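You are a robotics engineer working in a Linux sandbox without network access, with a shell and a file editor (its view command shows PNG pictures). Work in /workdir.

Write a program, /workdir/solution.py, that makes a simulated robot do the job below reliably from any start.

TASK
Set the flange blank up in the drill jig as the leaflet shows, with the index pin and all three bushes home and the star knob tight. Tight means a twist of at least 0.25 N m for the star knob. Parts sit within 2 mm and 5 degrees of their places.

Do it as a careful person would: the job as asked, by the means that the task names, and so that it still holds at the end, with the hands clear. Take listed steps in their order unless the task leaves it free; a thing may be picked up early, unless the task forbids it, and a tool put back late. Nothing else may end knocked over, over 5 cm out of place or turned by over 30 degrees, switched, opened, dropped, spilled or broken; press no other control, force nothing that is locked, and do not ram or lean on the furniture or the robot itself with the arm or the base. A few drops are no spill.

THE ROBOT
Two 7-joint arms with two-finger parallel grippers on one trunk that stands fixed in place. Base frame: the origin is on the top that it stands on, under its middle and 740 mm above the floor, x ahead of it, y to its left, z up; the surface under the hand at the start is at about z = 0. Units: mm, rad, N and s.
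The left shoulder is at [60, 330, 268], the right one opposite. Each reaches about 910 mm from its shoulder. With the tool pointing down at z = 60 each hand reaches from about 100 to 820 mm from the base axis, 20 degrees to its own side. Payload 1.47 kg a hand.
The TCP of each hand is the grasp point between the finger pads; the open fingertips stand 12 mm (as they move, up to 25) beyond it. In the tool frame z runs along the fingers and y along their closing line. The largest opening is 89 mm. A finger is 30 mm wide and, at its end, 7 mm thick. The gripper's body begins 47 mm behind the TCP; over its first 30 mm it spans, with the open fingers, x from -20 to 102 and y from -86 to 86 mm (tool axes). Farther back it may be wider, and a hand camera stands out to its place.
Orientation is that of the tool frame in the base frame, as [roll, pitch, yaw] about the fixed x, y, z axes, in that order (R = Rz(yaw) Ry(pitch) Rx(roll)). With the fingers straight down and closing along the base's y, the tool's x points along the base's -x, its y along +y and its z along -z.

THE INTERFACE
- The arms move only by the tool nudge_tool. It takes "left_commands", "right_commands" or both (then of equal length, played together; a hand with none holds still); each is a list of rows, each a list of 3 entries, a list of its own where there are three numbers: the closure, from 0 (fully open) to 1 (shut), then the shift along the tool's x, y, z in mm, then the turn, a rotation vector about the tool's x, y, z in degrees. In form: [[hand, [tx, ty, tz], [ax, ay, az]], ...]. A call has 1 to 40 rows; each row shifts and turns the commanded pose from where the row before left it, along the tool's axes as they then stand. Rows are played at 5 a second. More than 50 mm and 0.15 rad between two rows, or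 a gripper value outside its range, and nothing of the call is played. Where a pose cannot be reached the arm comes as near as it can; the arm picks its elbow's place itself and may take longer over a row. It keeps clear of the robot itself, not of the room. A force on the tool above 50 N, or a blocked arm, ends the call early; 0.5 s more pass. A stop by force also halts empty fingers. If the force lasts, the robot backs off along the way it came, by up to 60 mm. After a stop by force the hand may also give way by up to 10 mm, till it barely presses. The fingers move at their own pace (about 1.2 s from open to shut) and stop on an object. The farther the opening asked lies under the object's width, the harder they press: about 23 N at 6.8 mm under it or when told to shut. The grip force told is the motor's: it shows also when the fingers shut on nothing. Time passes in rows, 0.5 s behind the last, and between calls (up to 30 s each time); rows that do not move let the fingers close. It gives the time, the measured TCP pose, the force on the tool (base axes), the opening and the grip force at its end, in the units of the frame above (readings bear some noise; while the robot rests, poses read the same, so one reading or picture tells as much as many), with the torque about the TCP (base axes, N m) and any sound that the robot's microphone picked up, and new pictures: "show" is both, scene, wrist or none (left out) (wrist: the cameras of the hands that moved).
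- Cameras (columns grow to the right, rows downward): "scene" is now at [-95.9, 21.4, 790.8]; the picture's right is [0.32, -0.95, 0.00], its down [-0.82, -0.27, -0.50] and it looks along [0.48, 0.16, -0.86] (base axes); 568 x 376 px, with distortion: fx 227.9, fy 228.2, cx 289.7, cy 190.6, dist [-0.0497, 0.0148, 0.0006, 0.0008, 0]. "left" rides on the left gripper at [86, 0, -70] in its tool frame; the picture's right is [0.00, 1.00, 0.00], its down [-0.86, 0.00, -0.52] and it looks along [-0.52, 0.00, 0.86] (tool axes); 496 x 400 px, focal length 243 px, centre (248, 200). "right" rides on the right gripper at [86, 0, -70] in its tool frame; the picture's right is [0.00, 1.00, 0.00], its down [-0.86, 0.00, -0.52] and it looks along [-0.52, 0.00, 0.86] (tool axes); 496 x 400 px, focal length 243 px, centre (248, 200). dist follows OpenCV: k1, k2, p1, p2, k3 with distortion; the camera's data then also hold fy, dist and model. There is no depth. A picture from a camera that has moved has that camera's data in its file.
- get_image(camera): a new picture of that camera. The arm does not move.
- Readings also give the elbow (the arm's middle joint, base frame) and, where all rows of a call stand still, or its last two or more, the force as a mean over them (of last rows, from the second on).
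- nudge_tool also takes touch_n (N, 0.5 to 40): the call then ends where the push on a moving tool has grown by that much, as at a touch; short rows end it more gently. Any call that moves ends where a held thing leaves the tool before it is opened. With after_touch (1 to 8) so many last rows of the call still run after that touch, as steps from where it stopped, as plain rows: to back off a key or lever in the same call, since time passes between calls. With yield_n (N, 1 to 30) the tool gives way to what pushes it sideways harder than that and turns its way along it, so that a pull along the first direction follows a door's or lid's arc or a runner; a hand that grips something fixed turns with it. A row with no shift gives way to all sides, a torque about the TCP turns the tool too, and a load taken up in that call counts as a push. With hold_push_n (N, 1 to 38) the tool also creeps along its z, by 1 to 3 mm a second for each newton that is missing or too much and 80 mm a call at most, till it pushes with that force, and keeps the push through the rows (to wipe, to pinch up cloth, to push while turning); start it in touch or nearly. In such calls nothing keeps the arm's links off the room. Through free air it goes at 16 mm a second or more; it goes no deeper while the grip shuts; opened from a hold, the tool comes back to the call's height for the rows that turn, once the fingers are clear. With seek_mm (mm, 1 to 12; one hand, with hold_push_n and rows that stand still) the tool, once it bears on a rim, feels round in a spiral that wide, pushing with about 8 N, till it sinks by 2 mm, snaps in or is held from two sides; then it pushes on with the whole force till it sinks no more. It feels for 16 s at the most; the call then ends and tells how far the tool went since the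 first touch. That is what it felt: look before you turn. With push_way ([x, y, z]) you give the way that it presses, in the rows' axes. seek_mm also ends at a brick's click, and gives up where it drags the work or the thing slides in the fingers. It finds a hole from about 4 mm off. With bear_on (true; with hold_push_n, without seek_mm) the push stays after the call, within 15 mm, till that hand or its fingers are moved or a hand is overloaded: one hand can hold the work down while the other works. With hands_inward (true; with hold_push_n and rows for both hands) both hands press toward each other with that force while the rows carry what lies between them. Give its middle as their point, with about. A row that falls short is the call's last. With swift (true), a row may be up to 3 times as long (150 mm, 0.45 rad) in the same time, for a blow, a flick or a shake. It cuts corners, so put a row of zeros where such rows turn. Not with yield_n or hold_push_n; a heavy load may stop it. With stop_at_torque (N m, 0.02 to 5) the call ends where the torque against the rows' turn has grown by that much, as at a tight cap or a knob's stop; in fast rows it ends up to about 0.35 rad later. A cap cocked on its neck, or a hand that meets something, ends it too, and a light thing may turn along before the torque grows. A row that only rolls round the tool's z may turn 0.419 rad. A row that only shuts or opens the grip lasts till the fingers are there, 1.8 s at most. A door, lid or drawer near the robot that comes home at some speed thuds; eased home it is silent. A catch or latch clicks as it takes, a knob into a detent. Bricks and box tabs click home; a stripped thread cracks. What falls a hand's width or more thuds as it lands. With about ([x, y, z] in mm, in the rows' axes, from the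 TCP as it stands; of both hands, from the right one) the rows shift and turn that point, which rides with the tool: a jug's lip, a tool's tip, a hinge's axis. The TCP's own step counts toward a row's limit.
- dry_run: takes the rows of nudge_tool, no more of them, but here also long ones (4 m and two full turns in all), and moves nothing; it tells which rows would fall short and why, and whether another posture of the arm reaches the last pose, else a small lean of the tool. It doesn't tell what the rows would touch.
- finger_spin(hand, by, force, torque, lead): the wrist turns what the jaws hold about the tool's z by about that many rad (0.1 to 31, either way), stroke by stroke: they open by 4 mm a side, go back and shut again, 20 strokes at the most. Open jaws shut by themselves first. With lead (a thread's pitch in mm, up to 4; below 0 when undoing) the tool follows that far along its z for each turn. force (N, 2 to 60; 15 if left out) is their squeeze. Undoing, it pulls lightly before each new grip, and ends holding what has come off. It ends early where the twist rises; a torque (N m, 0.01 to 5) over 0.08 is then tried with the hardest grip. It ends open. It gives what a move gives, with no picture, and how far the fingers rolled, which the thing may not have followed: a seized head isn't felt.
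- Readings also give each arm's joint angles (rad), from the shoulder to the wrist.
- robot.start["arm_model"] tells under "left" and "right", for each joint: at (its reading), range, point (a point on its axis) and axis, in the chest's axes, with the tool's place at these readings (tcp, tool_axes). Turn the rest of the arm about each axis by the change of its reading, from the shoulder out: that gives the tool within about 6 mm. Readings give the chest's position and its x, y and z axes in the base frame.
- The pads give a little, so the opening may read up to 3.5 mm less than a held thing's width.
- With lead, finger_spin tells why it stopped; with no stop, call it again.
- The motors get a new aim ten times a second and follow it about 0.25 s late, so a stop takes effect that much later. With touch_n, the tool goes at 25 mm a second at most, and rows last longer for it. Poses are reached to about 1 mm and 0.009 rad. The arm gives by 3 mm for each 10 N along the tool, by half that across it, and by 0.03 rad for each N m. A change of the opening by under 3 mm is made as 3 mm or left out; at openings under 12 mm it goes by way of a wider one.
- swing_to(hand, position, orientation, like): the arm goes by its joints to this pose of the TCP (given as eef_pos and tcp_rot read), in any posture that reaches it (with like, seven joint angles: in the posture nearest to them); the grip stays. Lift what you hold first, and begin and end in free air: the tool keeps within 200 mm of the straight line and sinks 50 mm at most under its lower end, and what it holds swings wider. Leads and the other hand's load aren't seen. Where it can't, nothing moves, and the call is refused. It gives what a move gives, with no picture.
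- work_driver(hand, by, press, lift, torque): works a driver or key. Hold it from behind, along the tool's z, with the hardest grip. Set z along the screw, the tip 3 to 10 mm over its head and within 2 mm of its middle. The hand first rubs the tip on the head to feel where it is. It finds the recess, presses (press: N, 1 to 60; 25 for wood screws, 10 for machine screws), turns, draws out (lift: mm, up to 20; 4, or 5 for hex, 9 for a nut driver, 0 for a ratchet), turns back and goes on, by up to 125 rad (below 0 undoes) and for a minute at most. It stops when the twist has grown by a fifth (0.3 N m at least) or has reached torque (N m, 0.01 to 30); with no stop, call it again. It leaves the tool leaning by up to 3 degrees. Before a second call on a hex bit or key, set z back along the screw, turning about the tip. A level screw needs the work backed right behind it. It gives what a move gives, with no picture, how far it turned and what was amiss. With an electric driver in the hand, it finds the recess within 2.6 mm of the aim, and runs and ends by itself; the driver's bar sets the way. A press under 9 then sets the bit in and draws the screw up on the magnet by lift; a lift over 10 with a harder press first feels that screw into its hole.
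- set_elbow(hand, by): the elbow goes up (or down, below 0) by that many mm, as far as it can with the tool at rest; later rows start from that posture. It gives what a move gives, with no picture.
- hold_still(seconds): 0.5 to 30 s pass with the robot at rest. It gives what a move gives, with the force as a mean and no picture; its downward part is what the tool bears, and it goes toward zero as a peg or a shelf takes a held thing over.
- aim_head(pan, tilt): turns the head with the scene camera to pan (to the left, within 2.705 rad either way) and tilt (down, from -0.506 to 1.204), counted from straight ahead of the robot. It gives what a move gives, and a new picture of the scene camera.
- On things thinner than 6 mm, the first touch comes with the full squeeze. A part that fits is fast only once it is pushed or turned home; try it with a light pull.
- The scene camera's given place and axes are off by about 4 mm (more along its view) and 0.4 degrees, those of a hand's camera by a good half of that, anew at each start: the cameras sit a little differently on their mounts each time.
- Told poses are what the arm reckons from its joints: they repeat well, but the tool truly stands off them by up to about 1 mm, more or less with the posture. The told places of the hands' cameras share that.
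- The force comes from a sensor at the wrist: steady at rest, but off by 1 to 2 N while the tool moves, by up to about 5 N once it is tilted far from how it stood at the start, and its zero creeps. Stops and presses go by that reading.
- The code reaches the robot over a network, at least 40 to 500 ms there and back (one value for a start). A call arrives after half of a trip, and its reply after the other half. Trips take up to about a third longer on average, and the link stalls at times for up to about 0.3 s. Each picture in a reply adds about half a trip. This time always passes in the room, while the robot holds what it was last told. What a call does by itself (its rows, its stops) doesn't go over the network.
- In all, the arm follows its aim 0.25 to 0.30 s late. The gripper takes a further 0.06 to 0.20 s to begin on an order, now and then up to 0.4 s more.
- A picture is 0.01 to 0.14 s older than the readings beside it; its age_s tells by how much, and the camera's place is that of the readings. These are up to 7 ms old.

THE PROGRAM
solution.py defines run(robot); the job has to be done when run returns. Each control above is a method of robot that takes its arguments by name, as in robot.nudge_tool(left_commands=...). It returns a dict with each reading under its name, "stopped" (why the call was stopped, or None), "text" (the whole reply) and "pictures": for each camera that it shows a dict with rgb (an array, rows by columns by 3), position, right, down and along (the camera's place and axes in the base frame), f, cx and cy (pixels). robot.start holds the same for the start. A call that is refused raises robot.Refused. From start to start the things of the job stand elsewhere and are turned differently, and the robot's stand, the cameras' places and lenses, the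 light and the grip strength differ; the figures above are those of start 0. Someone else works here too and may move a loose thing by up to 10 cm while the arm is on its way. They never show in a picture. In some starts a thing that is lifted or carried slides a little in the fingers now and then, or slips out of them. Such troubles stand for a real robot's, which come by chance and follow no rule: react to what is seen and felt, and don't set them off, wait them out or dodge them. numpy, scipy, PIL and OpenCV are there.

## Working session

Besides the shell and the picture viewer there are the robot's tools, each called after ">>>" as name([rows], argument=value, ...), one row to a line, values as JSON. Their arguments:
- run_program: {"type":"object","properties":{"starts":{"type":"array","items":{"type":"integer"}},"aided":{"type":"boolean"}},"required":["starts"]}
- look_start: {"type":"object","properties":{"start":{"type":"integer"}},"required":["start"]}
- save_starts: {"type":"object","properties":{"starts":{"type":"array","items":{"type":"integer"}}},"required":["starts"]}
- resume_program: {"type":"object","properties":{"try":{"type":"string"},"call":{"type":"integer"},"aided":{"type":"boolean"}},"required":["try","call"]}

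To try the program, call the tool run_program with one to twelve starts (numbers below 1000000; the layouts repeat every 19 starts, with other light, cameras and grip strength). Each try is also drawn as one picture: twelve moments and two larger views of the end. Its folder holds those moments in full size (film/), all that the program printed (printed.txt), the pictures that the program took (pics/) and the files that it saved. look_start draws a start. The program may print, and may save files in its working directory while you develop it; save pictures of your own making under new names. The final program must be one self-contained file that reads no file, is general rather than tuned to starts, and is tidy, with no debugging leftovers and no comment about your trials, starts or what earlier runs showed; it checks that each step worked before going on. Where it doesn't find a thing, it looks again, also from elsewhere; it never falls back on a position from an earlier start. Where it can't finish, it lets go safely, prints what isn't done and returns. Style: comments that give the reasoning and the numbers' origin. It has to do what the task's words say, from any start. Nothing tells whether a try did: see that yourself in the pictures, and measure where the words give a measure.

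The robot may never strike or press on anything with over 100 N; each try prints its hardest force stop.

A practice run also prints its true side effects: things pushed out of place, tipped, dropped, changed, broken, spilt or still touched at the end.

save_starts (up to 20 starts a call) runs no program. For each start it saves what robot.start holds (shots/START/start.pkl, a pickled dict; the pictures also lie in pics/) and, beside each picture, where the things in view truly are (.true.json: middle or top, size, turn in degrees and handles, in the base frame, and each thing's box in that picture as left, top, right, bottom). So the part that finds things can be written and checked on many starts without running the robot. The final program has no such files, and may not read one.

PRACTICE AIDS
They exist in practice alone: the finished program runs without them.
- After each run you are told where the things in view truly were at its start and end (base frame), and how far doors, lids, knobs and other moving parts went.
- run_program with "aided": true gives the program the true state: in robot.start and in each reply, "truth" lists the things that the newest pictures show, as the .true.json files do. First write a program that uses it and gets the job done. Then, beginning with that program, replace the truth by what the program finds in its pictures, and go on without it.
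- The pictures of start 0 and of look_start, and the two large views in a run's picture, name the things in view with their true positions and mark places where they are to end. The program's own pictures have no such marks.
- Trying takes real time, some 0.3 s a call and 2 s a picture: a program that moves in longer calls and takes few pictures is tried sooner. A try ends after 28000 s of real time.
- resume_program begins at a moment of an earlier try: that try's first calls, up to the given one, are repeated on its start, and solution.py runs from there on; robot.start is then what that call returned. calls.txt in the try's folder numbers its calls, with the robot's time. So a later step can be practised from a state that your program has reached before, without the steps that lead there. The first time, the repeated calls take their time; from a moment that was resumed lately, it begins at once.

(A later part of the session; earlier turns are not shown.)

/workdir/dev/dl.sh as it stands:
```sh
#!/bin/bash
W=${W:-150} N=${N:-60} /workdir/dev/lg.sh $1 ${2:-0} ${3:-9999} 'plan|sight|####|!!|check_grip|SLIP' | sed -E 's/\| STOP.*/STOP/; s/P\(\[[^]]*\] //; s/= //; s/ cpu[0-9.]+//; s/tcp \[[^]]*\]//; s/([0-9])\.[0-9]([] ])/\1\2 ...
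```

```bash
cd /workdir && cat src/3_vision.py
```

```text
# ---------------------------------------------------------------------------------------------------------------------
# Seeing

class Grid(namedtuple('Grid', 'x y cell columns rows')):
    """A level raster: columns run along the base's x from `x`, rows along its y from `y`."""

    @classmethod
    def around(cls, point, reach, cell):
        half = math.ceil(reach / cell)
        return cls(point[0] - half * cell, point[1] - half * cell, cell, 2 * half + 1, 2 * half + 1)

    def index(self, points):
        return (np.asarray(points)[..., :2] - [self.x, self.y]) / self.cell

    def point(self, column, row):
        return np.array([self.x + column * self.cell, self.y + row * self.cell, 0.0])

    def read(self, image, points):
        index = np.clip(np.rint(self.index(points)).astype(int), 0, [self.columns - 1, self.rows - 1])
        return image[index[..., 1], index[..., 0]]


def fill_hull(image, points, value):
    cv2.fillConvexPoly(image, cv2.convexHull(np.rint(points * 16).astype(np.int32)), value, shift=4)


class View:
    """A hand camera's picture. `mount` holds that camera's offset from its told place: 3 shifts, then 3 turns."""

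    def __init__(self, picture, mount, tool_at, tool_axes, opening):
        self.mount, self.tool_at, self.tool_axes = mount, tool_at, tool_axes
        self.told_at = np.array(picture['position'], float)
        self.told_axes = Rotation.from_matrix(np.array([picture[k] for k in ('right', 'down', 'along')]).T).as_matrix()
        # The told centre counts from the picture's corner, array indices from the middle of the corner pixel.
        self.lens = np.array([[picture['f'], 0, picture['cx'] - 0.5], [0, picture['f'], picture['cy'] - 0.5], [0, 0, 1]])
        rgb = cv2.GaussianBlur(picture['rgb'].astype(np.float32), (0, 0), 0.6) + 1

        gripper = np.zeros(rgb.shape[:2], np.uint8)
        gripper[-25:] = 1       # the gripper's body shows along the lower edge
        for box in finger_boxes(opening):
            fill_hull(gripper, self.project(box_points(box, 100) @ tool_axes.T + tool_at), 1)
        margin = 5 if mount.any() else 13       # an uncalibrated camera misplaces the fingers by up to 6 pixels
        self.clear = cv2.dilate(gripper, np.ones((margin, margin), np.uint8)) == 0

        # Exposure and colour cast are taken from the bench: from the green pixels in front of the robot.
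        pixels = np.rint(self.project(box_points([[100, -420, 0], [650, 600, 0]], 8))).astype(int)
        sample = rgb[tuple(pixels[self.shows(pixels)].T[::-1])]
        green = sample[(sample[:, 1] > 1.08 * sample[:, ::2].max(1)) & (sample[:, 1] > 35)]
        bench = np.median(green, axis=0) if len(green) > 20 else BENCH_RGB * 115
        self.rgb = rgb * (BENCH_RGB / bench).astype(np.float32)
        r, g, b = cv2.split(self.rgb)
        light = (r + g + b) / 3
        traits = np.log(light), (g - (r + b) / 2) / (light + 0.1), (r - b) / (light + 0.1)
        self.labels = np.argmin([sum(((t - m) / s) ** 2 for t, m, s in zip(traits, *colour))
                                 for colour in COLOURS.values()], axis=0).astype(np.uint8)

    def camera(self, mount=None):
        mount = self.mount if mount is None else mount
        return (self.told_at + self.told_axes @ mount[:3],
                self.told_axes @ Rotation.from_rotvec(mount[3:], degrees=True).as_matrix())

    def project(self, points, mount=None):
        eye, axes = self.camera(mount)
        rays = (points - eye) @ axes @ self.lens.T
        return rays[..., :2] / np.maximum(rays[..., 2:], 1e-6)

    def shows(self, pixels):
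        index = np.clip(np.rint(pixels), -1, 9999).astype(int)
        inside = (index >= 4).all(-1) & (index < np.array(self.clear.shape[::-1]) - 4).all(-1)
        return inside & self.clear[index[..., 1] * inside, index[..., 0] * inside]

    def mask(self, colour):
        return (self.labels == list(COLOURS).index(colour)) & self.clear

    def flatten(self, image, grid, z):
        """The image as it would look from straight above if all in it lay at height z."""
        eye, axes = self.camera()
        warp = self.lens @ axes.T @ np.c_[[grid.cell, 0, 0], [0, grid.cell, 0], [grid.x, grid.y, z] - eye]
        flat = cv2.warpPerspective(image.astype(np.float32), warp, (grid.columns, grid.rows),
                                   flags=cv2.INTER_LINEAR | cv2.WARP_INVERSE_MAP)
        return flat * (warp[2, 0] * np.arange(grid.columns) + warp[2, 1] * np.arange(grid.rows)[:, None] + warp[2, 2] > 0)


def trace_edges(view, thing, reach, others):
    """Looks for the thing's edges within `reach` pixels of where they should show.

    Returns the model points that were found, their pixels, the edges' normals there, and the number looked for.
    """
    edges = thing.shape.edges
    local = np.concatenate([edge.points for edge in edges])
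    outward = np.concatenate([edge.outward for edge in edges]) @ thing.axes.T
    weights = np.concatenate([[edge.weights] * len(edge.points) for edge in edges])
    side = np.concatenate([[edge.side] * len(edge.points) for edge in edges])
    points, eye = thing.place(local), view.camera()[0]
    pixels = view.project(points)
    along = view.project(points + 0.1 * np.cross(thing.axes[:, 2], outward)) - pixels
    normals = along[:, ::-1] * [-1, 1] / (np.linalg.norm(along, axis=1)[:, None] + 1e-9)
    wanted = view.shows(pixels) & (side * (outward * (eye - points)).sum(1) >= 0)
    for blocker in [thing, *others]:
        wanted &= ~blocker.hides(points, eye, blocker is thing)
    local, pixels, normals, weights = local[wanted], pixels[wanted], normals[wanted], weights[wanted]

    steps = np.arange(-reach - 0.5, reach + 0.51, 0.25)
    probes = pixels[:, None] + normals[:, None] * steps[:, None]
    profile = sum(weights[:, c, None] * map_coordinates(view.rgb[..., c], [probes[..., 1], probes[..., 0]],
                                                        prefilter=False, mode='nearest') for c in range(3))
    drop = (profile[:, :-4] - profile[:, 4:]) * view.shows(probes[:, 2:-2])     # over one pixel
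    best, each = drop.argmax(1), np.arange(len(drop))
    peak = np.clip(best, 1, drop.shape[1] - 2)
    before, top, after = drop[each, peak - 1], drop[each, peak], drop[each, peak + 1]
    found = (best == peak) & (top > 0.025) & (before > 0) & (after > 0)         # the grain is about 0.01
    offset = steps[2 + peak] + 0.125 * (before - after) / np.minimum(before - 2 * top + after, -1e-9)
    return local[found], (pixels + normals * offset[:, None])[found], normals[found], len(drop)


def fit_edges(thing, views, shifts, spins=(), others=(), reaches=(4, 2.5, 1.5), calibrate=False):
    """Moves a copy of the thing along `shifts` and about `spins` till its edges lie on those in the pictures.

    With `calibrate`, the mount of the camera that took them is fitted as well. The copy's match is the share of the
    visible edge points that end within 0.8 pixels of an edge, in the worst view.
    """
    shifts, spins = np.reshape(shifts, (-1, 3)), np.reshape(spins, (-1, 3))
    count = len(shifts) + len(spins)

    def trial(values):
        return thing.moved(values[:len(shifts)] @ shifts, values[len(shifts):count] @ spins)

    def misses(values):
        moved, mount = trial(values), values[count:] if calibrate else None
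        return [((view.project(moved.place(local), mount) - pixels) * normals).sum(1)
                for view, (local, pixels, normals, _) in zip(views, traces)]

    def cost(values):
        # Weak priors: what the pictures leave open stays put, and mounts are off by about 2 mm and 0.3 degrees.
        prior = values[count:] / [2, 2, 2, 0.3, 0.3, 0.3] * 0.25 if calibrate else []
        return np.concatenate([*misses(values), 0.05 * values[:count], np.tile(prior, 16)])

    for reach in reaches:
        traces = [trace_edges(view, thing, reach, others) for view in views]
        start = np.r_[np.zeros(count), views[0].mount if calibrate else []]
        values = least_squares(cost, start, loss='cauchy', f_scale=max(0.4, reach / 5), max_nfev=10).x
        hits = [(np.abs(gaps) < 0.8).sum() for gaps in misses(values)]
        thing = trial(values)
        if calibrate:
            views[0].mount[:] = values[count:]
    thing.match = min(hit / max(trace[3], 12) for hit, trace in zip(hits, traces))
    return thing


def draw(thing, eye, grid, z):
    """What the thing should show to the eye, flattened as in View.flatten: a mask for each colour, and its outline.

    Polished steel looks bright where it mirrors the ceiling. Where it mirrors the bench, it gets no colour.
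    """
    def flat(points):
        return grid.index(eye + (points - eye) * ((z - eye[2]) / (points[:, 2:] - eye[2])))

    def bright(normals):
        facing = normals @ ray
        return (facing < 0) & (ray[2] - 2 * facing * normals[..., 2] > 0)

    names = [None, 'mirror', 'hole', *COLOURS]
    canvas = np.zeros((grid.rows, grid.columns), np.uint8)
    ray = (thing.middle - eye) / np.linalg.norm(thing.middle - eye)
    eye_height = (eye - thing.at) @ thing.axes[:, 2]
    for solid in sorted(thing.shape.solids, key=lambda s: -abs((s.foot + s.top) / 2 - eye_height)):
        rims = np.array([flat(rim) for rim in thing.rims(solid)])
        colour, dull = names.index(solid.colour), solid.colour != 'steel'
        fill_hull(canvas, rims.reshape(-1, 2), colour if dull else names.index('mirror'))
        if not dull and (wall := bright(CIRCLE @ thing.axes.T)).any():
            fill_hull(canvas, rims[:, wall].reshape(-1, 2), colour)
        if not solid.foot < eye_height < solid.top:
            end = int(eye_height > solid.top)
            shows = dull or bright(thing.axes[:, 2] * (2 * end - 1))
            fill_hull(canvas, rims[end], colour if shows else names.index('mirror'))
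    for radius, mouth, facing, look in thing.shape.holes:
        if (eye_height - mouth) * facing > 0:
            dark = look == 'hole' and bright(thing.axes[:, 2] * facing)
            fill_hull(canvas, flat(thing.place(CIRCLE * radius + mouth * UP)), names.index('hole' if dark else 'mirror'))
    masks = {names[label]: (canvas == label).astype(np.float32) for label in np.unique(canvas) if label > 1}
    return masks, (canvas > 0).astype(np.uint8)


def match_colours(guesses, views, reach):
    """Slides guesses at one place up to `reach` mm over the pictures, and returns the one that fits best, there.

    A pixel of the expected colour counts +1 and any other -1, so the guess that explains the most wins. The thing's
    own colour in a band round it counts against it: a patch of something larger is not the thing.
    """
    first = guesses[0]
    size = np.linalg.norm(first.outline() - first.middle, axis=1).max()
    cell = max(0.7, size / 30)
    margin = math.ceil(reach / cell)
    stencil = Grid.around(first.middle, 1.4 * size + 7, cell)
    area = Grid(stencil.x - margin * cell, stencil.y - margin * cell, cell, *[stencil.rows + 2 * margin] * 2)
    main, eyes = first.shape.body.colour, [view.camera()[0] for view in views]

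    @functools.cache
    def evidence(view, colour, z):
        shown = view.flatten(view.clear & ~view.mask(main) if colour == 'hole' else view.mask(colour), area, z)
        if first.name == 'drill bush':      # steel between two pieces of wood is the brush's ferrule
            wood = np.argwhere(cv2.erode(view.flatten(view.mask('wood'), area, z), disc(2 / cell)) > 0.5)
            if len(wood):
                fill_hull(shown, wood[:, ::-1], 0)
        return shown, view.flatten(view.clear, area, z)

    results = []
    for guess in guesses:
        z = round(guess.middle[2])
        score, possible = np.zeros((2 * margin + 1,) * 2, np.float32), 50 / cell ** 2
        for view, eye in zip(views, eyes):
            masks, body = draw(guess, eye, stencil, z)
            blur = 1.0 + np.linalg.norm(eye - guess.at) / view.lens[0, 0]       # 1 mm and a pixel
            band = cv2.dilate(body, disc((blur + 4) / cell)) - cv2.dilate(body, disc(blur / cell))
            score -= cv2.matchTemplate(evidence(view, main, z)[0], band.astype(np.float32), cv2.TM_CCORR)
            for colour, mask in masks.items():
                shown, seen = evidence(view, colour, z)
                score += cv2.matchTemplate(2 * shown - seen, mask, cv2.TM_CCORR)
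                possible += (seen[margin:-margin, margin:-margin] * mask).sum()
        _, best, _, (column, row) = cv2.minMaxLoc(score)
        results.append((best, best / possible, guess, np.array([column - margin, row - margin, 0]) * cell))
    _, match, guess, shift = max(results, key=lambda result: result[0])
    thing = guess.moved(shift)
    thing.match = match
    return thing


@functools.cache
def kernel(width):
    return cv2.getStructuringElement(cv2.MORPH_ELLIPSE, (width, width))


def disc(radius):
    return kernel(2 * round(radius) + 1)
```

```bash
cd /workdir && cat src/4_bench.py; cat dev/debug.py dev/drop.py dev/lg.sh dev/build.sh
```

```text
# ---------------------------------------------------------------------------------------------------------------------
# What stands where

AREA = Grid(-40.0, -720.0, 3.0, 300, 510)       # all of the bench that the arms can reach
LEAFLET = (193.0, 420.0, 265.0)                 # depth, width and height of the folded card
MAST_RADIUS = 65.0                              # the post under the head, at the base frame's origin
CLUTTER_HEIGHT = 75.0                           # nothing else on the bench is higher than the tin of paste, 70 mm
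# A toppled part lies level on its head, or on the rims of head and foot: the pin then slopes by 9 degrees, the bush by
# 15 and the knob by 32. The pictures do not tell the small slopes from level, so the mean stands for both.
LYING_TILTS = {'index pin': [86], 'drill bush': [82], 'star knob': [58, 90]}


def rest(name, point, floor, yaw=0.0, tilt=0):
    """The part with its middle over the point, resting on a floor: upright (tilt 0), lying or upside down (180).

    A lying part's head points along yaw.
    """
    roll = 30 if 0 < tilt < 180 else 0      # a lying knob stands on two lobes
    thing = Thing(name, [0, 0, 0], turn('z', yaw) @ turn('y', tilt) @ turn('z', roll))
    return thing.moved(at_height(point - thing.middle, floor - thing.floor))


def recognise(name, point, views, reach, floor=0.0):
    """The part near a point, in the stance whose colours suit the pictures best.

    The flat parts land as they were held. The black knob looks much the same either way up; triangulate tells that.
    """
    stances = [(yaw, 0) for yaw in YAWS.get(name, [0])]
    if name in ('index pin', 'drill bush'):
        stances.append((0, 180))
    stances += [(yaw, tilt) for yaw in range(0, 360, 20) for tilt in LYING_TILTS.get(name, [])]
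    part = match_colours([rest(name, point, floor, *stance) for stance in stances], views, reach)
    if 45 < part.tilt < 135:
        way = heading(part.axes[:, 2])
        part = match_colours([rest(name, part.middle, floor, way + yaw, part.tilt) for yaw in range(-12, 13, 4)], views, 3)
    return part


def triangulate(part, views):
    """Measures a standing part by its edges in two views. Returns None if no standing part fits them."""
    name, head = part.name, part.shape.body
    guess = match_colours([rest(name, part.middle, part.floor, yaw) for yaw in YAWS.get(name, [0])], views[:1], 12)
    ray = views[0].camera()[0] - guess.place(head.top * UP)
    # Along the first view's ray it may also stand higher, on another thing, or lower, on the bench or on its head.
    heights = {round(z) for z in (part.floor, part.floor + 10, part.floor + 20, 0, -head.foot)}
    fits = [fit_edges(guess.moved(ray * (z - guess.at[2]) / ray[2]), views, np.eye(3), guess.spins) for z in heights]
    best = max(fits, key=lambda fit: fit.match)
    if best.match < (0.4 if best.at[2] < 3 else 0.6):       # to stand on another thing is the rarer case
        return None
    if name == 'star knob':     # upside down it shows its hole, less than half as bright as the rest
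        grid = Grid.around(best.at, 12, 1)
        light = views[-1].flatten(views[-1].rgb.sum(2), grid, head.top)
        hole = np.argwhere(light < 0.5 * np.median(light))
        if len(hole) > 25:      # square millimetres, of 70
            return rest(name, grid.point(*hole.mean(0)[::-1]), 0, best.yaw, 180)
    if best.at[2] < -5:
        return rest(name, best.at, 0, best.yaw, 180) if abs(best.at[2] + head.foot) < 4 else None
    if best.at[2] < 3:      # the bench's height is known better than the pictures tell it
        return fit_edges(best.moved(-best.at[2] * UP), views, np.eye(3)[:2], best.spins)
    return best


def leaflet_heights(bare, paper):
    """Finds the leaflet by its foot, a straight edge of paper with bench before and beside it. Returns its heights."""
    depth, width, height = LEAFLET
    cell = 2 * AREA.cell
    pad = round(260 / cell)
    images = [cv2.copyMakeBorder(image[::2, ::2].astype(np.float32), *[pad] * 4, cv2.BORDER_CONSTANT)
              for image in (bare, paper)]
    lattice = np.stack(np.meshgrid(*[np.arange(-pad, pad + 1) * cell] * 2), -1)

    def strip(points, yaw, behind, aside):
        u, v = np.moveaxis(points @ turn('z', yaw)[:2, :2], -1, 0)
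        return (behind[0] < u) & (u < behind[1]) & (aside[0] <= abs(v)) & (abs(v) < aside[1]), u

    results = []
    for yaw in range(-46, 47, 2):       # it stands so that it can be read from the robot's side
        card, before, beside = (strip(lattice, yaw, *limits)[0].astype(np.float32) for limits in (
            ((0, 40), (0, width / 2)), ((-20, 0), (0, width / 2)), ((0, 60), (width / 2, width / 2 + 20))))
        weights = before / before.sum() + beside / beside.sum() - 2 * card / card.sum(), card / card.sum()
        _, score, _, (column, row) = cv2.minMaxLoc(
            sum(cv2.matchTemplate(image, weight, cv2.TM_CCORR) for image, weight in zip(images, weights)))
        results.append((score, yaw, AREA.point(2 * column, 2 * row)))
    _, yaw, foot = max(results, key=lambda result: result[0])
    cells = np.stack(np.meshgrid(np.arange(AREA.columns), np.arange(AREA.rows)), -1) * AREA.cell + [AREA.x, AREA.y]
    inside, behind = strip(cells - foot[:2], yaw, (-4, depth + 60), (0, width / 2 + 6))
    return inside * np.minimum(20 + behind * height / (depth / 2), height + 10).astype(np.float32)


def footprint(thing, margin=0.0):
    """The heights of a thing over AREA, widened by a margin."""
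    height = np.zeros((AREA.rows, AREA.columns), np.float32)
    for points in sorted((np.concatenate(thing.rims(solid)) for solid in thing.shape.solids),
                         key=lambda points: points[:, 2].max()):
        fill_hull(height, AREA.index(points), float(points[:, 2].max()))
    return cv2.dilate(height, disc(margin / AREA.cell))


class Bench:
    """What a set of pictures from above tells about the bench."""

    def __init__(self, views, feet):
        self.views = views
        # Wherever a picture shows bare bench, the whole ray to it runs through free air.
        green = [cv2.erode(view.mask('bench').astype(np.uint8), disc(1)) for view in views]
        self.clutter = np.full((AREA.rows, AREA.columns), CLUTTER_HEIGHT, np.float32)
        for z in (60, 45, 30, 15, 0):
            self.clutter[np.max([view.flatten(mask, AREA, z) for view, mask in zip(views, green)], axis=0) > 0.5] = z
        self.bare = self.clutter == 0
        self.leaflet = leaflet_heights(self.bare, self.share('steel', 0))
        # The bush block and the brush are wooden and low; closing the mask takes in the brush's steel ferrule.
        wood = cv2.morphologyEx((self.share('wood', 16) > 0.5).astype(np.uint8), cv2.MORPH_OPEN, disc(1))
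        self.wood = cv2.morphologyEx(wood, cv2.MORPH_CLOSE, disc(16)) > 0
        near_wood = cv2.dilate(self.wood.astype(np.uint8), disc(3)) > 0
        self.clutter[near_wood] = np.minimum(self.clutter[near_wood], 22)
        self.clutter[self.leaflet > 0] = 0
        self.walls = self.leaflet.copy()        # all that is too tall to carry a part over
        fill_hull(self.walls, AREA.index(CIRCLE * MAST_RADIUS), LEAFLET[2])
        # No part is looked for on the leaflet, which has pictures of them all, or on the arms' round white feet.
        self.barred = cv2.dilate((self.leaflet > 0).astype(np.uint8), disc(2))
        for foot in feet:
            fill_hull(self.barred, AREA.index(at_height(foot, 0) + CIRCLE * 70), 1)

    def forget(self, things):
        """Takes things whose shapes are known off the map of clutter, with the shadows that they cast on it."""
        for thing in things:
            self.clutter[footprint(thing, 12) > 0] = 0
        self.clutter[self.wood] = np.maximum(self.clutter[self.wood], 22)

    def share(self, colour, z):
        """For each cell, the share of the pictures that show this colour there at height z."""
        seen = sum(view.flatten(view.clear, AREA, z) for view in self.views)
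        return sum(view.flatten(view.mask(colour), AREA, z) for view in self.views) / np.maximum(seen, 1)

    def search(self, name, known=()):
        """Places that may hold this part, the likeliest first. The `known` things are not taken for it."""
        body = SHAPES[name].body
        radius = max(math.hypot(x, y) + r for x, y, r in body.discs) if name != 'jig plate' else body.discs[0][2]
        # A lying part is lower than a standing one, so both heights are tried.
        share = np.maximum(*[self.share(body.colour, z) for z in (body.top - 2, min(body.top, radius))])
        spots = np.subtract(*[cv2.GaussianBlur(share, (0, 0), k * radius / AREA.cell) for k in (0.6, 1.4)])
        taken = sum(footprint(thing) for thing in known) + np.zeros_like(spots) > 0
        spots[taken | (self.barred > 0)] = 0
        found = []
        for _ in range(25):
            _, strength, _, (column, row) = cv2.minMaxLoc(spots)
            if strength < 0.06 or len(found) == (6 if name == 'drill bush' else 2):
                break
            cv2.circle(spots, (column, row), round(1.6 * radius / AREA.cell), 0, -1)
            point = AREA.point(column, row)
            # A part has bench all round it, but for its neighbours; the floor and the room have not.
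            if AREA.read(self.bare | taken | self.wood, point + CIRCLE * (1.2 * radius + 15)).mean() < 0.65:
                continue
            near = sorted((view for view in self.views if view.shows(view.project(point + body.top * UP))),
                          key=lambda view: np.linalg.norm(view.camera()[0] - point))[:3]
            thing = recognise(name, point, near, 0.4 * radius + 8)
            thing.match -= 0.5 * AREA.read(self.wood, thing.middle)
            if not AREA.read(self.barred, thing.middle) and all(apart(thing.middle, t.middle) > radius for t in found):
                found.append(thing)
        return sorted(found, key=lambda thing: -thing.match)




# ======================================= development only =======================================
import pickle, sys, time, traceback
LOG = open('log.txt', 'w'); DEPTH = [0]; LAST = {'clock': 0, 'truth': None}
def f1(a, n=1): return '[' + ' '.join(f'{x:.{n}f}' for x in np.ravel(a)) + ']'
def short(o):
    if isinstance(o, Thing):
        return f"<{o.name.split()[-1]} {f1(o.at)} y{(o.yaw if not 45 < o.tilt < 135 else heading(o.axes[:, 2])):.1f} t{o.tilt:.1f} m{o.match:.2f}>"
    if isinstance(o, Pose): return f'P({f1(o.at)} y{wrap(o.yaw):.0f} p{o.pitch:.0f})'
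    if isinstance(o, Arm): return o.side[0].upper()
    if isinstance(o, Step): return o.name.split()[-1]
    if isinstance(o, View): return f'v{o.number}'
    if isinstance(o, Way): return f'W(w{o.grip.width} p{o.grip.pitch:.0f} r{o.release and round(o.release)})'
    if isinstance(o, (Job, range, Grip)): return ''
    if isinstance(o, (list, tuple)): return '(' + ' '.join(short(x) for x in o[:8]) + ')'
    if isinstance(o, np.ndarray): return f1(o) if o.size < 7 else '#'
    if isinstance(o, float): return f'{o:.2f}'
    return str(o)
def log(*a): LOG.write(f"{LAST['clock']:6.1f} " + ' ' * DEPTH[0] + ' '.join(map(str, a)) + '\n'); LOG.flush()
def traced(owner, name, after=None, quiet=False):
    fn = getattr(owner, name)
    def wrapper(*a, **k):
        if not quiet: log('>', name, *[short(x) for x in a])
        DEPTH[0] += 1; t = time.process_time()
        try: r = fn(*a, **k)
        except Setback as e:
            if not getattr(e, 'told', 0): log('!!', name, e); e.told = 1
            raise
        finally: DEPTH[0] -= 1
        dt = time.process_time() - t
        if r is not None or after: log('=', name, short(r) if r is not None else '', after(*a) if after else '', f'cpu{dt:.1f}' if dt > 0.7 else '')
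        return r
    setattr(owner, name, wrapper)
_do = Arm.do
def do(self, control, **o):
    try: r = _do(self, control, **o)
    except Slipped:
        LAST['clock'] = self.reply['clock']; log('. SLIP', short(self), f1(self.at), f'w{self.opening}', self.reply['stopped']); raise
    rep = self.reply; LAST['clock'] = rep['clock']
    if 'show' not in o:
        opts = {k: v for k, v in o.items() if k in ('touch_n', 'hold_push_n', 'seek_mm', 'by', 'torque', 'yield_n')}
        extra = [f'{k}={v}' for k, v in rep.items() if 'since the first' in k or 'rolled' in k or 'sound' in k or 'heard' in k or 'micro' in k]
        log('.', short(self), control[:5], len(o.get(self.side + '_commands', [])), opts or '', f1(self.at), f'a{f1(Rotation.from_matrix(self.axes).as_euler("xyz", degrees=True) % 360 - [180, 0, 180] - [0, 360 * (self.axes[2, 0] > 0), 0])}' if 'hold_push_n' in o else '', f'w{self.opening}', 'F' + f1(rep[self.side + '_force']),
            'J' + f1(rep[self.side + '_joint angles']), *extra, '| STOP ' + r[:230] if r else '')
    return r
Arm.do = do
_look = Arm.look; COUNT = [0]
def look(self):
    v = _look(self); COUNT[0] += 1; v.number = COUNT[0]; rep = self.reply; LAST['truth'] = rep.get('truth')
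    pickle.dump({'pic': rep['pictures'][self.side], 'hand': self.side, 'mount': self.mount.copy(), 'held': self.held and (self.held.name, self.held.at, self.held.axes),
                 'st': {k: x for k, x in rep.items() if k not in ('pictures', 'truth')}, 'truth': rep.get('truth')}, open(f'v{v.number:03d}.pkl', 'wb'))
    log('. look', short(v), short(self), short(self.aim))
    return v
Arm.look = look
def truth_near(name, at):
    c = [t for t in LAST['truth'] or [] if t['name'] == name]
    if not c: return ''
    t = min(c, key=lambda t: apart(t['centre'], at)); return f"TRUE {f1(t['centre'], 0)} y{t['yaw']} t{t['tilt']}"
_fit = fit_edges
def fit_edges(thing, views, *a, **k):
    r = _fit(thing, views, *a, **k)
    if sys._getframe(1).f_code.co_name in ('locate_jig',): log('  fit', short(views), short(r), 'moved', f1((r.at - thing.at) @ (views[0].tool_axes if len(views) == 1 else np.eye(3))))
    if len(a) > 2 and len(a[0]) == 2 and a[0][0] is UP:
        if BEST[1] is not views[0] or r.match > BEST[0].match: BEST[:] = r, views[0]
    return r
BEST = [None, None]
for _n in ('fetch', 'insert', 'set_down', 'tighten', 'pick', 'start_thread'): traced(Job, _n)
traced(Job, 'plan', quiet=True)
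traced(Job, 'survey', lambda j: short([j.jig]) + ' '.join(short(p) for p in j.loose))
traced(Job, 'calibrate', lambda j, a: f1(a.mount, 2) + short(j.jig))
traced(Job, 'sight', lambda j, p, *a: truth_near(p.name, p.at), quiet=True)
traced(Job, 'check_grip', lambda j, a, v: short(a.held) + f' tcp {f1(a.at)} ' + truth_near(a.held.name, a.at), quiet=True)
traced(Job, 'check_seat', lambda j, a, s: short(BEST[0]) + 'seat' + f1(j.seat(s).at) + truth_near(s.name, j.seat(s).at), quiet=True)
traced(Job, 'fit', quiet=True); traced(Job, 'advance', quiet=True)
_run = run
def run(robot):
    try: _run(robot)
    except Exception: log(traceback.format_exc()); raise
    log('END'); print('clock', LAST['clock'])

def run(robot):
    job = Job(robot); rng = np.random.default_rng(int(abs(robot.start['left_eef_pos'][0]) * 10))
    for arm in job.arms: arm.unfold(job.parking(arm))
    names = DROPS[int(robot.start['right_eef_pos'][0] * 10) % 2 if len(DROPS) > 1 else 0]
    def get(name): job.recover(); job.arm = job.fetch(name)
    for i, (name, pitch, z) in enumerate(names):
        log('#### ROUND', i, name)
        for rep in range(2):
            if not any(job.attempt(get, name) for _ in range(4)): log('#### FAILED'); print('FAILED', name); break
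            arm = job.arm
            try:
                arm.go(arm.aim.raised(CARRY)); v = arm.look(); job.check_grip(arm, v)
                if rep or (i + 1 < len(names) and names[i + 1][0] == name and False): job.set_down(arm); break
                obst = job.obstacles()
                spots = sorted([s for s in box_points([[260, -420, 0], [540, 520, 0]], 30) if 280 < apart(s, arm.foot) < 540], key=lambda s: -AREA.read(obst.gaps, s)[0])[:8]
                spot = spots[rng.integers(len(spots))]
                job.travel(arm, arm.facing(at_height(spot, z), 30 if pitch < 0 else 200, pitch))
                arm.held = None; arm.grip(80); arm.play(arm.still(5)); log('#### DROPPED', f1(spot))
                job.loose = [p for p in job.loose if p.name != name]
                if name == 'drill bush':
                    job.survey(); job.loose = [p for p in job.loose if p.name != name or apart(p.at, spot) < 100]
            except Setback as e: log('#### EXC', e); job.loose = []
    log('END'); print('clock', LAST['clock'])
DROPS = [[('index pin', 0, 130), ('drill bush', -50, 110), ('index pin', -60, 80), ('drill bush', -25, 130), ('star knob', -30, 110)]]
#!/bin/bash
# lg.sh run from to [pattern] [anti-pattern]: log lines between two clock times
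awk -v a=$2 -v b=$3 '$1>=a && $1<=b' /workdir/runs/$1/log.txt | sed -E 's/ J\[[^]]*\]//; s/the [a-z]* tool went since the first touch//; s/nudge //; s/hold_push_n/push/; s/seek_mm/seek/; s/ +/ /g; s/^ //; s/ m0.00//g; s/ y0.0 t0.0//g; s/ t0.0//g; s/(; the commanded|\(the readings).*//; s/stopped in //'"; s/'//g" | grep -E "${4:-.}" | grep -Ev "${5:-^$}" | cut -c1-${W:-170} | head -${N:-30}
#!/bin/bash
# build.sh [extra files]: concatenates the sources into solution.py
cd /workdir && cat src/[0-9]*.py "$@" > solution.py && python3 -m py_compile solution.py && wc -l solution.py
```

```bash
cd /workdir && N=150 dev/dl.sh 021_start12
```

```text
6 #### ROUND 0 index pin
36 plan (R W(w17 p0 rNone) y-15 p0) 39.50) 
54 plan (R W(w17 p0 rNone) y165 p0) 39.50) 
60 sight <pin [326 -236 0] m0.71> TRUE [325 -237 22] y-147 t0 
62 sight <pin [326 -236 0] m0.88> TRUE [325 -237 22] y-147 t0 
69 check_grip 0.47 <pin [-0 -0 52] y-14 t180.0>  TRUE [325 -237 119] y-147 t0 
75 #### DROPPED [372 -420 0]
112 plan (R W(w17 p0 rNone) y-90 p0) 39.50) 
122 sight <pin [370 -419 0] m0.66> TRUE [369 -419 22] y-176 t0 
125 sight <pin [370 -418 0] m0.92> TRUE [369 -419 22] y-176 t0 
132 check_grip 0.53 <pin [0 -0 54] y90 t179.5>  TRUE [369 -419 118] y-176 t2 
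139 #### ROUND 1 drill bush
140 plan (R W(w20 p0 rNone) y-105 p0) 42) 
144 sight <bush [480 -407 0] m0.71> TRUE [479 -408 12] y73 t0 
147 !! sight the drill bush is not where it was
148 plan (R W(w20 p0 rNone) y-75 p0) 42) 
152 sight <bush [374 -192 0] m0.76> TRUE [373 -193 12] y151 t0 
155 sight <bush [374 -191 0] m0.87> TRUE [373 -193 12] y151 t0 
162 check_grip 0.89 <bush [-2 0 38] y105 t179.8>  TRUE [373 -192 123] y151 t0 
170 #### DROPPED [484 -420 0]
203 plan (R W(w23 p0 r0) y174 p0) 45) 
214 sight <bush [467 -462 8] y-104 t82 m0.78> TRUE [463 -474 10] y52 t75 
217 sight <bush [466 -462 8] y-100 t82 m0.80> TRUE [463 -474 10] y52 t75 
232 plan (R W(w20 p0 r0) y-68 p0) 42) 
242 sight <bush [512 -497 8] y124 t82 m0.50> TRUE [506 -489 10] y-154 t75 
244 sight <bush [513 -497 8] y124 t82 m0.46> TRUE [506 -489 10] y-154 t75 
258 plan (R W(w20 p-56 r26) y114 p-56) 42) 
266 sight <bush [446 -489 8] y104 t82 m0.80> TRUE [441 -480 10] y-157 t90 
268 sight <bush [445 -488 8] y104 t82 m0.82> TRUE [441 -480 10] y-157 t90 
278 . SLIP R [453 -483 149] w0 row 19 (right hand): the held thing left the tool
278 !! set_down the drill bush slipped out of the fingers
317 plan (R W(w20 p0 rNone) y0 p0) 42) 
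324 sight <bush [312 -135 0] m0.78> TRUE [311 -136 12] y9 t0 
326 sight <bush [312 -135 0] m0.87> TRUE [311 -136 12] y9 t0 
333 check_grip 0.42 <bush [-2 -0 37] y-180 t179.9>  TRUE [311 -136 123] y8 t0 
339 #### ROUND 2 index pin
340 plan (R W(w17 p0 rNone) y-60 p0) 39.50) 
344 sight <pin [320 -399 0] m0.66> TRUE [320 -399 22] y169 t0 
347 sight <pin [320 -399 0] m0.81> TRUE [320 -399 22] y169 t0 
353 check_grip 0.65 <pin [-0 1 53] y119 t179.8>  TRUE [320 -398 119] y169 t1 
355 . SLIP R [339 -299 150] w0 row 6 (right hand): the held thing left the tool
355 #### EXC the index pin slipped out of the fingers
394 plan (R W(w17 p0 r0) y-32 p0) 39.50) 
403 sight <pin [379 -323 7] y148 t86 m0.76> TRUE [359 -312 9] y-122 t90 
405 sight <pin [349 -304 44] y180 t180.0> TRUE [359 -312 9] y-122 t90 
405 plan (R W(w17 p0 r-60) y-30 p0) 39.50) 
408 sight <pin [379 -323 7] y148 t86 m0.76> TRUE [359 -312 9] y-122 t90 
408 plan (R W(w17 p0 r0) y-32 p0) 39.50) 
410 sight <pin [379 -323 7] y148 t86 m0.75> TRUE [359 -312 9] y-122 t90 
413 sight <pin [379 -323 7] y148 t86 m0.78> TRUE [359 -312 9] y-122 t90 
424 plan (R W(w17 p-58 r28) y137 p-58) 39.50) 
434 sight <pin [376 -334 7] y136 t86 m0.78> TRUE [359 -320 9] y-133 t90 
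436 sight <pin [376 -334 7] y136 t86 m0.77> TRUE [359 -320 9] y-133 t90 
450 plan (R W(w17 p0 rNone) y135 p0) 39.50) 
453 sight <pin [363 -321 0] m0.62> TRUE [361 -322 22] y-50 t1 
456 sight <pin [362 -321 0] m1.00> TRUE [361 -322 22] y-50 t0 
463 check_grip 0.58 <pin [0 -1 53] y-45 t179.9>  TRUE [361 -321 118] y-50 t1 
469 #### ROUND 3 drill bush
470 plan (R W(w20 p0 rNone) y-180 p0) 42) 
473 sight <bush [320 -120 0] m0.69> TRUE [318 -120 12] y3 t0 
476 sight <bush [319 -119 0] m0.90> TRUE [318 -120 12] y3 t0 
483 check_grip 0.67 <bush [-1 -0 37] y0 t179.8>  TRUE [318 -120 124] y3 t0 
493 #### DROPPED [260 -126 0]
526 plan (R W(w14 p0 r-60) y15 p0) 36) 
531 sight <bush [287 -92 23] y180 t180 m0.66> TRUE [286 -93 12] y95 t180 
534 sight <bush [288 -92 23] y180 t180.0> TRUE [286 -93 12] y95 t180 
540 . SLIP R [280 -102 150] w0 row 7 (right hand): the held thing left the tool
540 !! set_down the drill bush slipped out of the fingers
580 plan (R W(w20 p0 r0) y-120 p0) 42) 
589 sight <bush [518 -491 8] y72 t82 m0.66> TRUE [521 -481 10] y163 t75 
591 sight <bush [518 -491 8] y72 t82 m0.52> TRUE [521 -481 10] y163 t75 
606 . SLIP R [516 -441 48] w0 row 36 (right hand): the held thing left the tool
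606 !! set_down the drill bush slipped out of the fingers
647 plan (R W(w20 p0 r0) y140 p0) 42) 
661 sight <bush [374 -422 8] y-52 t82 m0.67> TRUE [381 -429 10] y-14 t75 
663 sight <bush [374 -422 8] y-52 t82 m0.66> TRUE [381 -429 10] y-14 t75 
678 plan (R W(w23 p0 r0) y-74 p0) 45) 
687 sight <bush [337 -544 8] y20 t82 m0.73> TRUE [347 -540 10] y-39 t75 
689 sight <bush [339 -545 8] y40 t82 m0.35> TRUE [347 -540 10] y-39 t75 
702 plan (R W(w14 p0 r-60) y-15 p0) 36) 
707 sight <bush [312 -192 23] y180 t180 m0.61> TRUE [311 -193 12] y99 t180 
709 sight <bush [313 -193 23] y180 t180.0> TRUE [311 -193 12] y99 t180 
722 plan (R W(w20 p-56 r26) y-153 p-56) 42) 
732 sight <bush [412 -432 8] y-168 t82 m0.76> TRUE [400 -436 10] y-86 t75 
735 sight <bush [411 -432 8] y-168 t82 m0.79> TRUE [400 -436 10] y-86 t75 
742 . SLIP R [386 -437 150] w0 row 5 (right hand): the held thing left the tool
742 !! set_down the drill bush slipped out of the fingers
777 plan (R W(w20 p0 r0) y4 p0) 42) 
783 sight <bush [299 -161 8] y172 t82 m0.67> TRUE [286 -161 10] y79 t75 
785 sight <bush [299 -161 8] y172 t82 m0.64> TRUE [286 -161 10] y79 t75 
796 plan (R W(w20 p0 r0) y-180 p0) 42) 
803 sight <bush [415 -430 8] y180 t82 m0.73> TRUE [403 -431 10] y-82 t90 
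806 sight <bush [405 -430 0] m0.27> TRUE [403 -431 10] y-82 t90 
806 plan (R W(w20 p0 rNone) y-180 p0) 42) 
808 sight <bush [415 -429 8] y-176 t82 m0.72> TRUE [403 -431 10] y-82 t90 
811 sight <bush [415 -428 8] y-176 t82 m0.72> TRUE [403 -431 10] y-82 t90 
811 plan (R W(w20 p-56 r26) y12 p-56) 42) 
820 sight <bush [310 -483 8] y16 t82 m0.80> TRUE [319 -482 10] y-74 t90 
822 sight <bush [310 -483 8] y16 t82 m0.86> TRUE [319 -482 10] y-74 t90 
836 plan (R W(w20 p0 rNone) y15 p0) 42) 
839 sight <bush [318 -480 0] m0.78> TRUE [317 -480 12] y-21 t0 
841 sight <bush [318 -480 0] m0.87> TRUE [317 -480 12] y-21 t0 
848 check_grip 0.83 <bush [-2 -0 38] y-164 t179.7>  TRUE [318 -481 124] y-21 t1 
854 #### ROUND 4 star knob
855 plan (R W(w39 p-20 r-20) y-40 p-20) 61.50) 
867 sight <knob [484 -41 0] y20 m0.83> TRUE [484 -42 14] y-162 t0 
869 sight <knob [485 -42 0] y17 m0.77> TRUE [484 -42 14] y-162 t0 
882 plan (R W(w39 p0 rNone) y-55 p0) 61.50) 
884 sight <knob [360 -120 0] m0.85> TRUE [359 -121 14] y-175 t0 
887 sight <knob [360 -120 0] y5 m0.53> TRUE [359 -121 14] y-175 t0 
894 check_grip 0.51 <knob [-0 0 37] y120 t179.9>  TRUE [359 -120 126] y-174 t0 
900 #### DROPPED [512 -420 0]
935 plan (R W(w43 p-44 r14) y52 p-44) 65) 
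952 sight <knob [532 -471 0] y40 m0.83> TRUE [532 -472 14] y-139 t180 
955 sight <knob [532 -471 0] y40 m0.78> TRUE [532 -472 14] y-139 t180 
955 plan (R W(w39 p0 rNone) y40 p0) 61.50) 
959 sight <knob [545 -474 9] y180 t58 m0.73> TRUE [532 -472 14] y-139 t180 
962 sight <knob [530 -475 28] y-139 t180.0> TRUE [532 -472 14] y-139 t180 
962 plan (R W(w22 p-60 r30) y41 p-60) 44) 
966 sight <knob [534 -470 0] y40 m0.83> TRUE [532 -472 14] y-139 t180 
968 sight <knob [532 -473 28] y-139 t180.0> TRUE [532 -472 14] y-139 t180 
983 plan (R W(w43 p-44 r14) y32 p-44) 65) 
987 sight <knob [505 -440 18] y36 t90 m0.85> TRUE [515 -433 20] y-54 t90 
990 sight <knob [505 -440 18] y36 t90 m0.88> TRUE [515 -433 20] y-54 t90 
990 plan (R W(w43 p-60 r30) y36 p-60) 65) 
993 sight <knob [505 -441 18] y36 t90 m0.77> TRUE [515 -433 20] y-54 t90 
995 sight <knob [505 -440 18] y36 t90 m0.84> TRUE [515 -433 20] y-54 t90 
1011 plan (R W(w39 p0 rNone) y61 p0) 61.50) 
1015 sight <knob [519 -441 0] y10 m0.86> TRUE [518 -441 14] y8 t0 
1018 sight <knob [520 -440 0] y7 m0.47> TRUE [518 -441 14] y8 t0 
1025 check_grip 0.50 <knob [-0 -1 36] y-119 t179.5>  TRUE [519 -442 126] y7 t0 
```

```bash
cd /workdir && N=150 dev/dl.sh 021_start74 | tail -n +1 | grep -v "sight" | cut -c1-130; cat runs/021_start12/printed.txt | tail -20
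```

```text
6 #### ROUND 0 index pin
42 plan (R W(w17 p0 rNone) y15 p0) 39.50) 
63 plan (R W(w17 p0 rNone) y-165 p0) 39.50) 
78 check_grip 0.68 <pin [-0 0 53] y14 t179.6>  TRUE [348 29 118] y-42 t1 
85 #### DROPPED [428 -302 0]
128 plan (R W(w17 p0 rNone) y-30 p0) 39.50) 
149 check_grip 0.72 <pin [0 0 53] y150 t179.8>  TRUE [427 -304 119] y-49 t1 
157 #### ROUND 1 drill bush
158 plan (R W(w20 p0 rNone) y0 p0) 42) 
172 check_grip 0.78 <bush [-2 0 38] y179 t179.9>  TRUE [284 -116 124] y-174 t0 
180 #### DROPPED [288 -126 0]
220 plan (R W(w20 p-56 r26) y164 p-56) 42) 
256 plan (R W(w20 p0 rNone) y90 p0) 42) 
270 check_grip 0.76 <bush [-2 -0 37] y-90 t179.6>  TRUE [320 -120 124] y141 t1 
277 #### ROUND 2 index pin
278 plan (R W(w17 p0 rNone) y45 p0) 39.50) 
293 check_grip 0.67 <pin [0 -1 53] y-134 t179.9>  TRUE [437 -319 119] y-63 t1 
309 #### DROPPED [484 -302 0]
350 plan (R W(w17 p-58 r28) y156 p-58) 39.50) 
388 plan (R W(w17 p0 rNone) y-135 p0) 39.50) 
402 check_grip 0.67 <pin [0 1 53] y45 t179.8>  TRUE [521 -319 119] y-71 t1 
409 #### ROUND 3 drill bush
410 plan (R W(w20 p0 rNone) y-135 p0) 42) 
424 check_grip 0.33 <bush [-1 0 37] y45 t179.9>  TRUE [561 -266 124] y-53 t0 
433 #### DROPPED [400 -331 0]
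469 plan (R W(w20 p0 rNone) y-30 p0) 42) 
490 check_grip 0.72 <bush [-1 -0 38] y149 t179.9>  TRUE [388 -326 123] y57 t0 
497 #### ROUND 4 star knob
499 plan (R W(w39 p0 rNone) y-30 p0) 61.50) 
515 check_grip 0.54 <knob [0 1 36] y117 t179.9>  TRUE [564 -163 128] y-92 t0 
522 #### DROPPED [316 -185 0]
564 plan (R W(w43 p-44 r14) y-124 p-44) 65) 
579 plan (R W(w22 p-60 r30) y-101 p-60) 44) 
605 plan (R W(w43 p-44 r14) y-67 p-44) 65) 
615 plan (R W(w43 p0 r0) y-76 p0) 65) 
638 plan (R W(w43 p-44 r14) y-66 p-44) 65) 
645 plan (R W(w43 p-60 r30) y-64 p-60) 65) 
657 !! pick something is in the way of the fingers at the star knob
658 plan (R W(w43 p0 r0) y-64 p0) 65) 
679 plan (R W(w43 p-44 r14) y-67 p-44) 65) 
686 plan (R W(w43 p0 r0) y-68 p0) 65) 
693 plan (R W(w39 p0 rNone) y-40 p0) 61.50) 
710 check_grip 0.33 <knob [-0 0 37] y119 t179.8>  TRUE [360 -198 132] y-158 t90 
Setback: the drill bush is not where it was.
Setback: the drill bush slipped out of the fingers.
Setback: the drill bush slipped out of the fingers.
Setback: the drill bush slipped out of the fingers.
Setback: the drill bush slipped out of the fingers.
clock 1031.7
```

```bash
cd /workdir && N=150 dev/dl.sh 021_start74 560 720 | cut -c1-130; W=200 N=30 dev/lg.sh 021_start74 645 660; ls runs/021_start74/*.pkl | tail -12
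```

```text
564 plan (R W(w43 p-44 r14) y-124 p-44) 65) 
576 sight <knob [368 -163 0] y20 m0.79> TRUE [367 -163 14] y-101 t180 
579 sight <knob [368 -160 28] y-160 t180.0> TRUE [367 -163 14] y-101 t180 
579 plan (R W(w22 p-60 r30) y-101 p-60) 44) 
586 sight <knob [368 -165 0] y20 m0.85> TRUE [367 -163 14] y-101 t180 
589 sight <knob [367 -165 28] y-160 t180.0> TRUE [367 -163 14] y-101 t180 
605 plan (R W(w43 p-44 r14) y-67 p-44) 65) 
612 sight <knob [350 -193 18] y-76 t90 m0.87> TRUE [352 -206 20] y-169 t90 
615 sight <knob [350 -193 18] y-76 t90 m0.89> TRUE [352 -206 20] y-169 t90 
615 plan (R W(w43 p0 r0) y-76 p0) 65) 
620 sight <knob [350 -192 18] y-80 t90 m0.82> TRUE [352 -206 20] y-169 t90 
623 sight <knob [350 -192 18] y-80 t90 m0.85> TRUE [352 -206 20] y-169 t90 
638 plan (R W(w43 p-44 r14) y-66 p-44) 65) 
642 sight <knob [353 -187 18] y-64 t90 m0.88> TRUE [359 -200 20] y-156 t90 
645 sight <knob [353 -187 18] y-64 t90 m0.90> TRUE [359 -200 20] y-156 t90 
645 plan (R W(w43 p-60 r30) y-64 p-60) 65) 
649 sight <knob [353 -186 18] y-64 t90 m0.82> TRUE [359 -200 20] y-156 t90 
652 sight <knob [354 -187 18] y-64 t90 m0.85> TRUE [359 -200 20] y-156 t90 
657 !! pick something is in the way of the fingers at the star knob
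658 plan (R W(w43 p0 r0) y-64 p0) 65) 
662 sight <knob [353 -187 18] y-64 t90 m0.83> TRUE [359 -200 20] y-156 t90 
665 sight <knob [353 -187 18] y-64 t90 m0.87> TRUE [359 -200 20] y-156 t90 
679 plan (R W(w43 p-44 r14) y-67 p-44) 65) 
683 sight <knob [356 -186 18] y-68 t90 m0.86> TRUE [360 -199 20] y-158 t90 
686 sight <knob [355 -186 18] y-68 t90 m0.88> TRUE [360 -199 20] y-158 t90 
686 plan (R W(w43 p0 r0) y-68 p0) 65) 
690 sight <knob [355 -187 18] y-68 t90 m0.83> TRUE [360 -199 20] y-158 t90 
693 sight <knob [362 -202 0] y20 m0.76> TRUE [360 -199 20] y-158 t90 
693 plan (R W(w39 p0 rNone) y-40 p0) 61.50) 
697 sight <knob [355 -187 18] y-68 t90 m0.85> TRUE [360 -199 20] y-158 t90 
701 sight <knob [361 -203 0] y30 m0.77> TRUE [360 -199 20] y-158 t90 
710 check_grip 0.33 <knob [-0 0 37] y119 t179.8>  TRUE [360 -198 132] y-158 t90 
645.5 . look v93 R P([365.0 -213.1 81.8] y-67 p-44)
645.5 = sight <knob [353.9 -187.4 18.6] y-64.0 t90.0 m0.90> TRUE [359 -200 20] y-156.0 t90 
645.5 = plan (R W(w43 p-60 r30) P([367.6 -215.6 25.7] y-64 p-60) 65) 
648.1 . R 3 [368.3 -216.5 150.3] w65.1 F[0.7 0.5 -0.3] 
649.2 . look v94 R P([368.1 -216.4 150.1] y-64 p-60)
649.2 = sight <knob [353.9 -186.6 18.6] y-64.0 t90.0 m0.82> TRUE [359 -200 20] y-156.0 t90 
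651.2 . R 3 [367.1 -213.6 79.5] w65.1 F[0.9 0.5 -0.1] 
652.3 . look v95 R P([367.0 -214.2 79.0] y-64 p-60)
652.3 = sight <knob [354.7 -187.4 18.6] y-64.0 t90.0 m0.85> TRUE [359 -200 20] y-156.0 t90 
652.3 > pick R <knob [354.7 -187.4 18.6] y-64.0 t90.0 m0.85> W(w43 p-60 r30)
654.0 . R 1 [368.4 -215.2 69.2] w65.1 F[0.7 0.4 -0.3] 
657.2 . R 11 {touch_n: 6} [368.3 -215.1 29.8] w65.1 F[0.7 0.5 -0.3] | STOP row 11 (right hand): the force on the tool changed by as much as was asked
657.2 !! pick something is in the way of the fingers at the star knob
658.7 . R 3 [368.1 -215.0 150.6] w65.1 F[0.6 0.4 -0.6] 
658.7 > fetch star knob
658.7 = plan (R W(w43 p0 r0) P([363.9 -206.3 30.1] y-64 p0) 65) 
runs/021_start74/v093.pkl
runs/021_start74/v094.pkl
runs/021_start74/v095.pkl
runs/021_start74/v096.pkl
runs/021_start74/v097.pkl
runs/021_start74/v098.pkl
runs/021_start74/v099.pkl
runs/021_start74/v100.pkl
runs/021_start74/v101.pkl
runs/021_start74/v102.pkl
runs/021_start74/v103.pkl
runs/021_start74/v104.pkl
```

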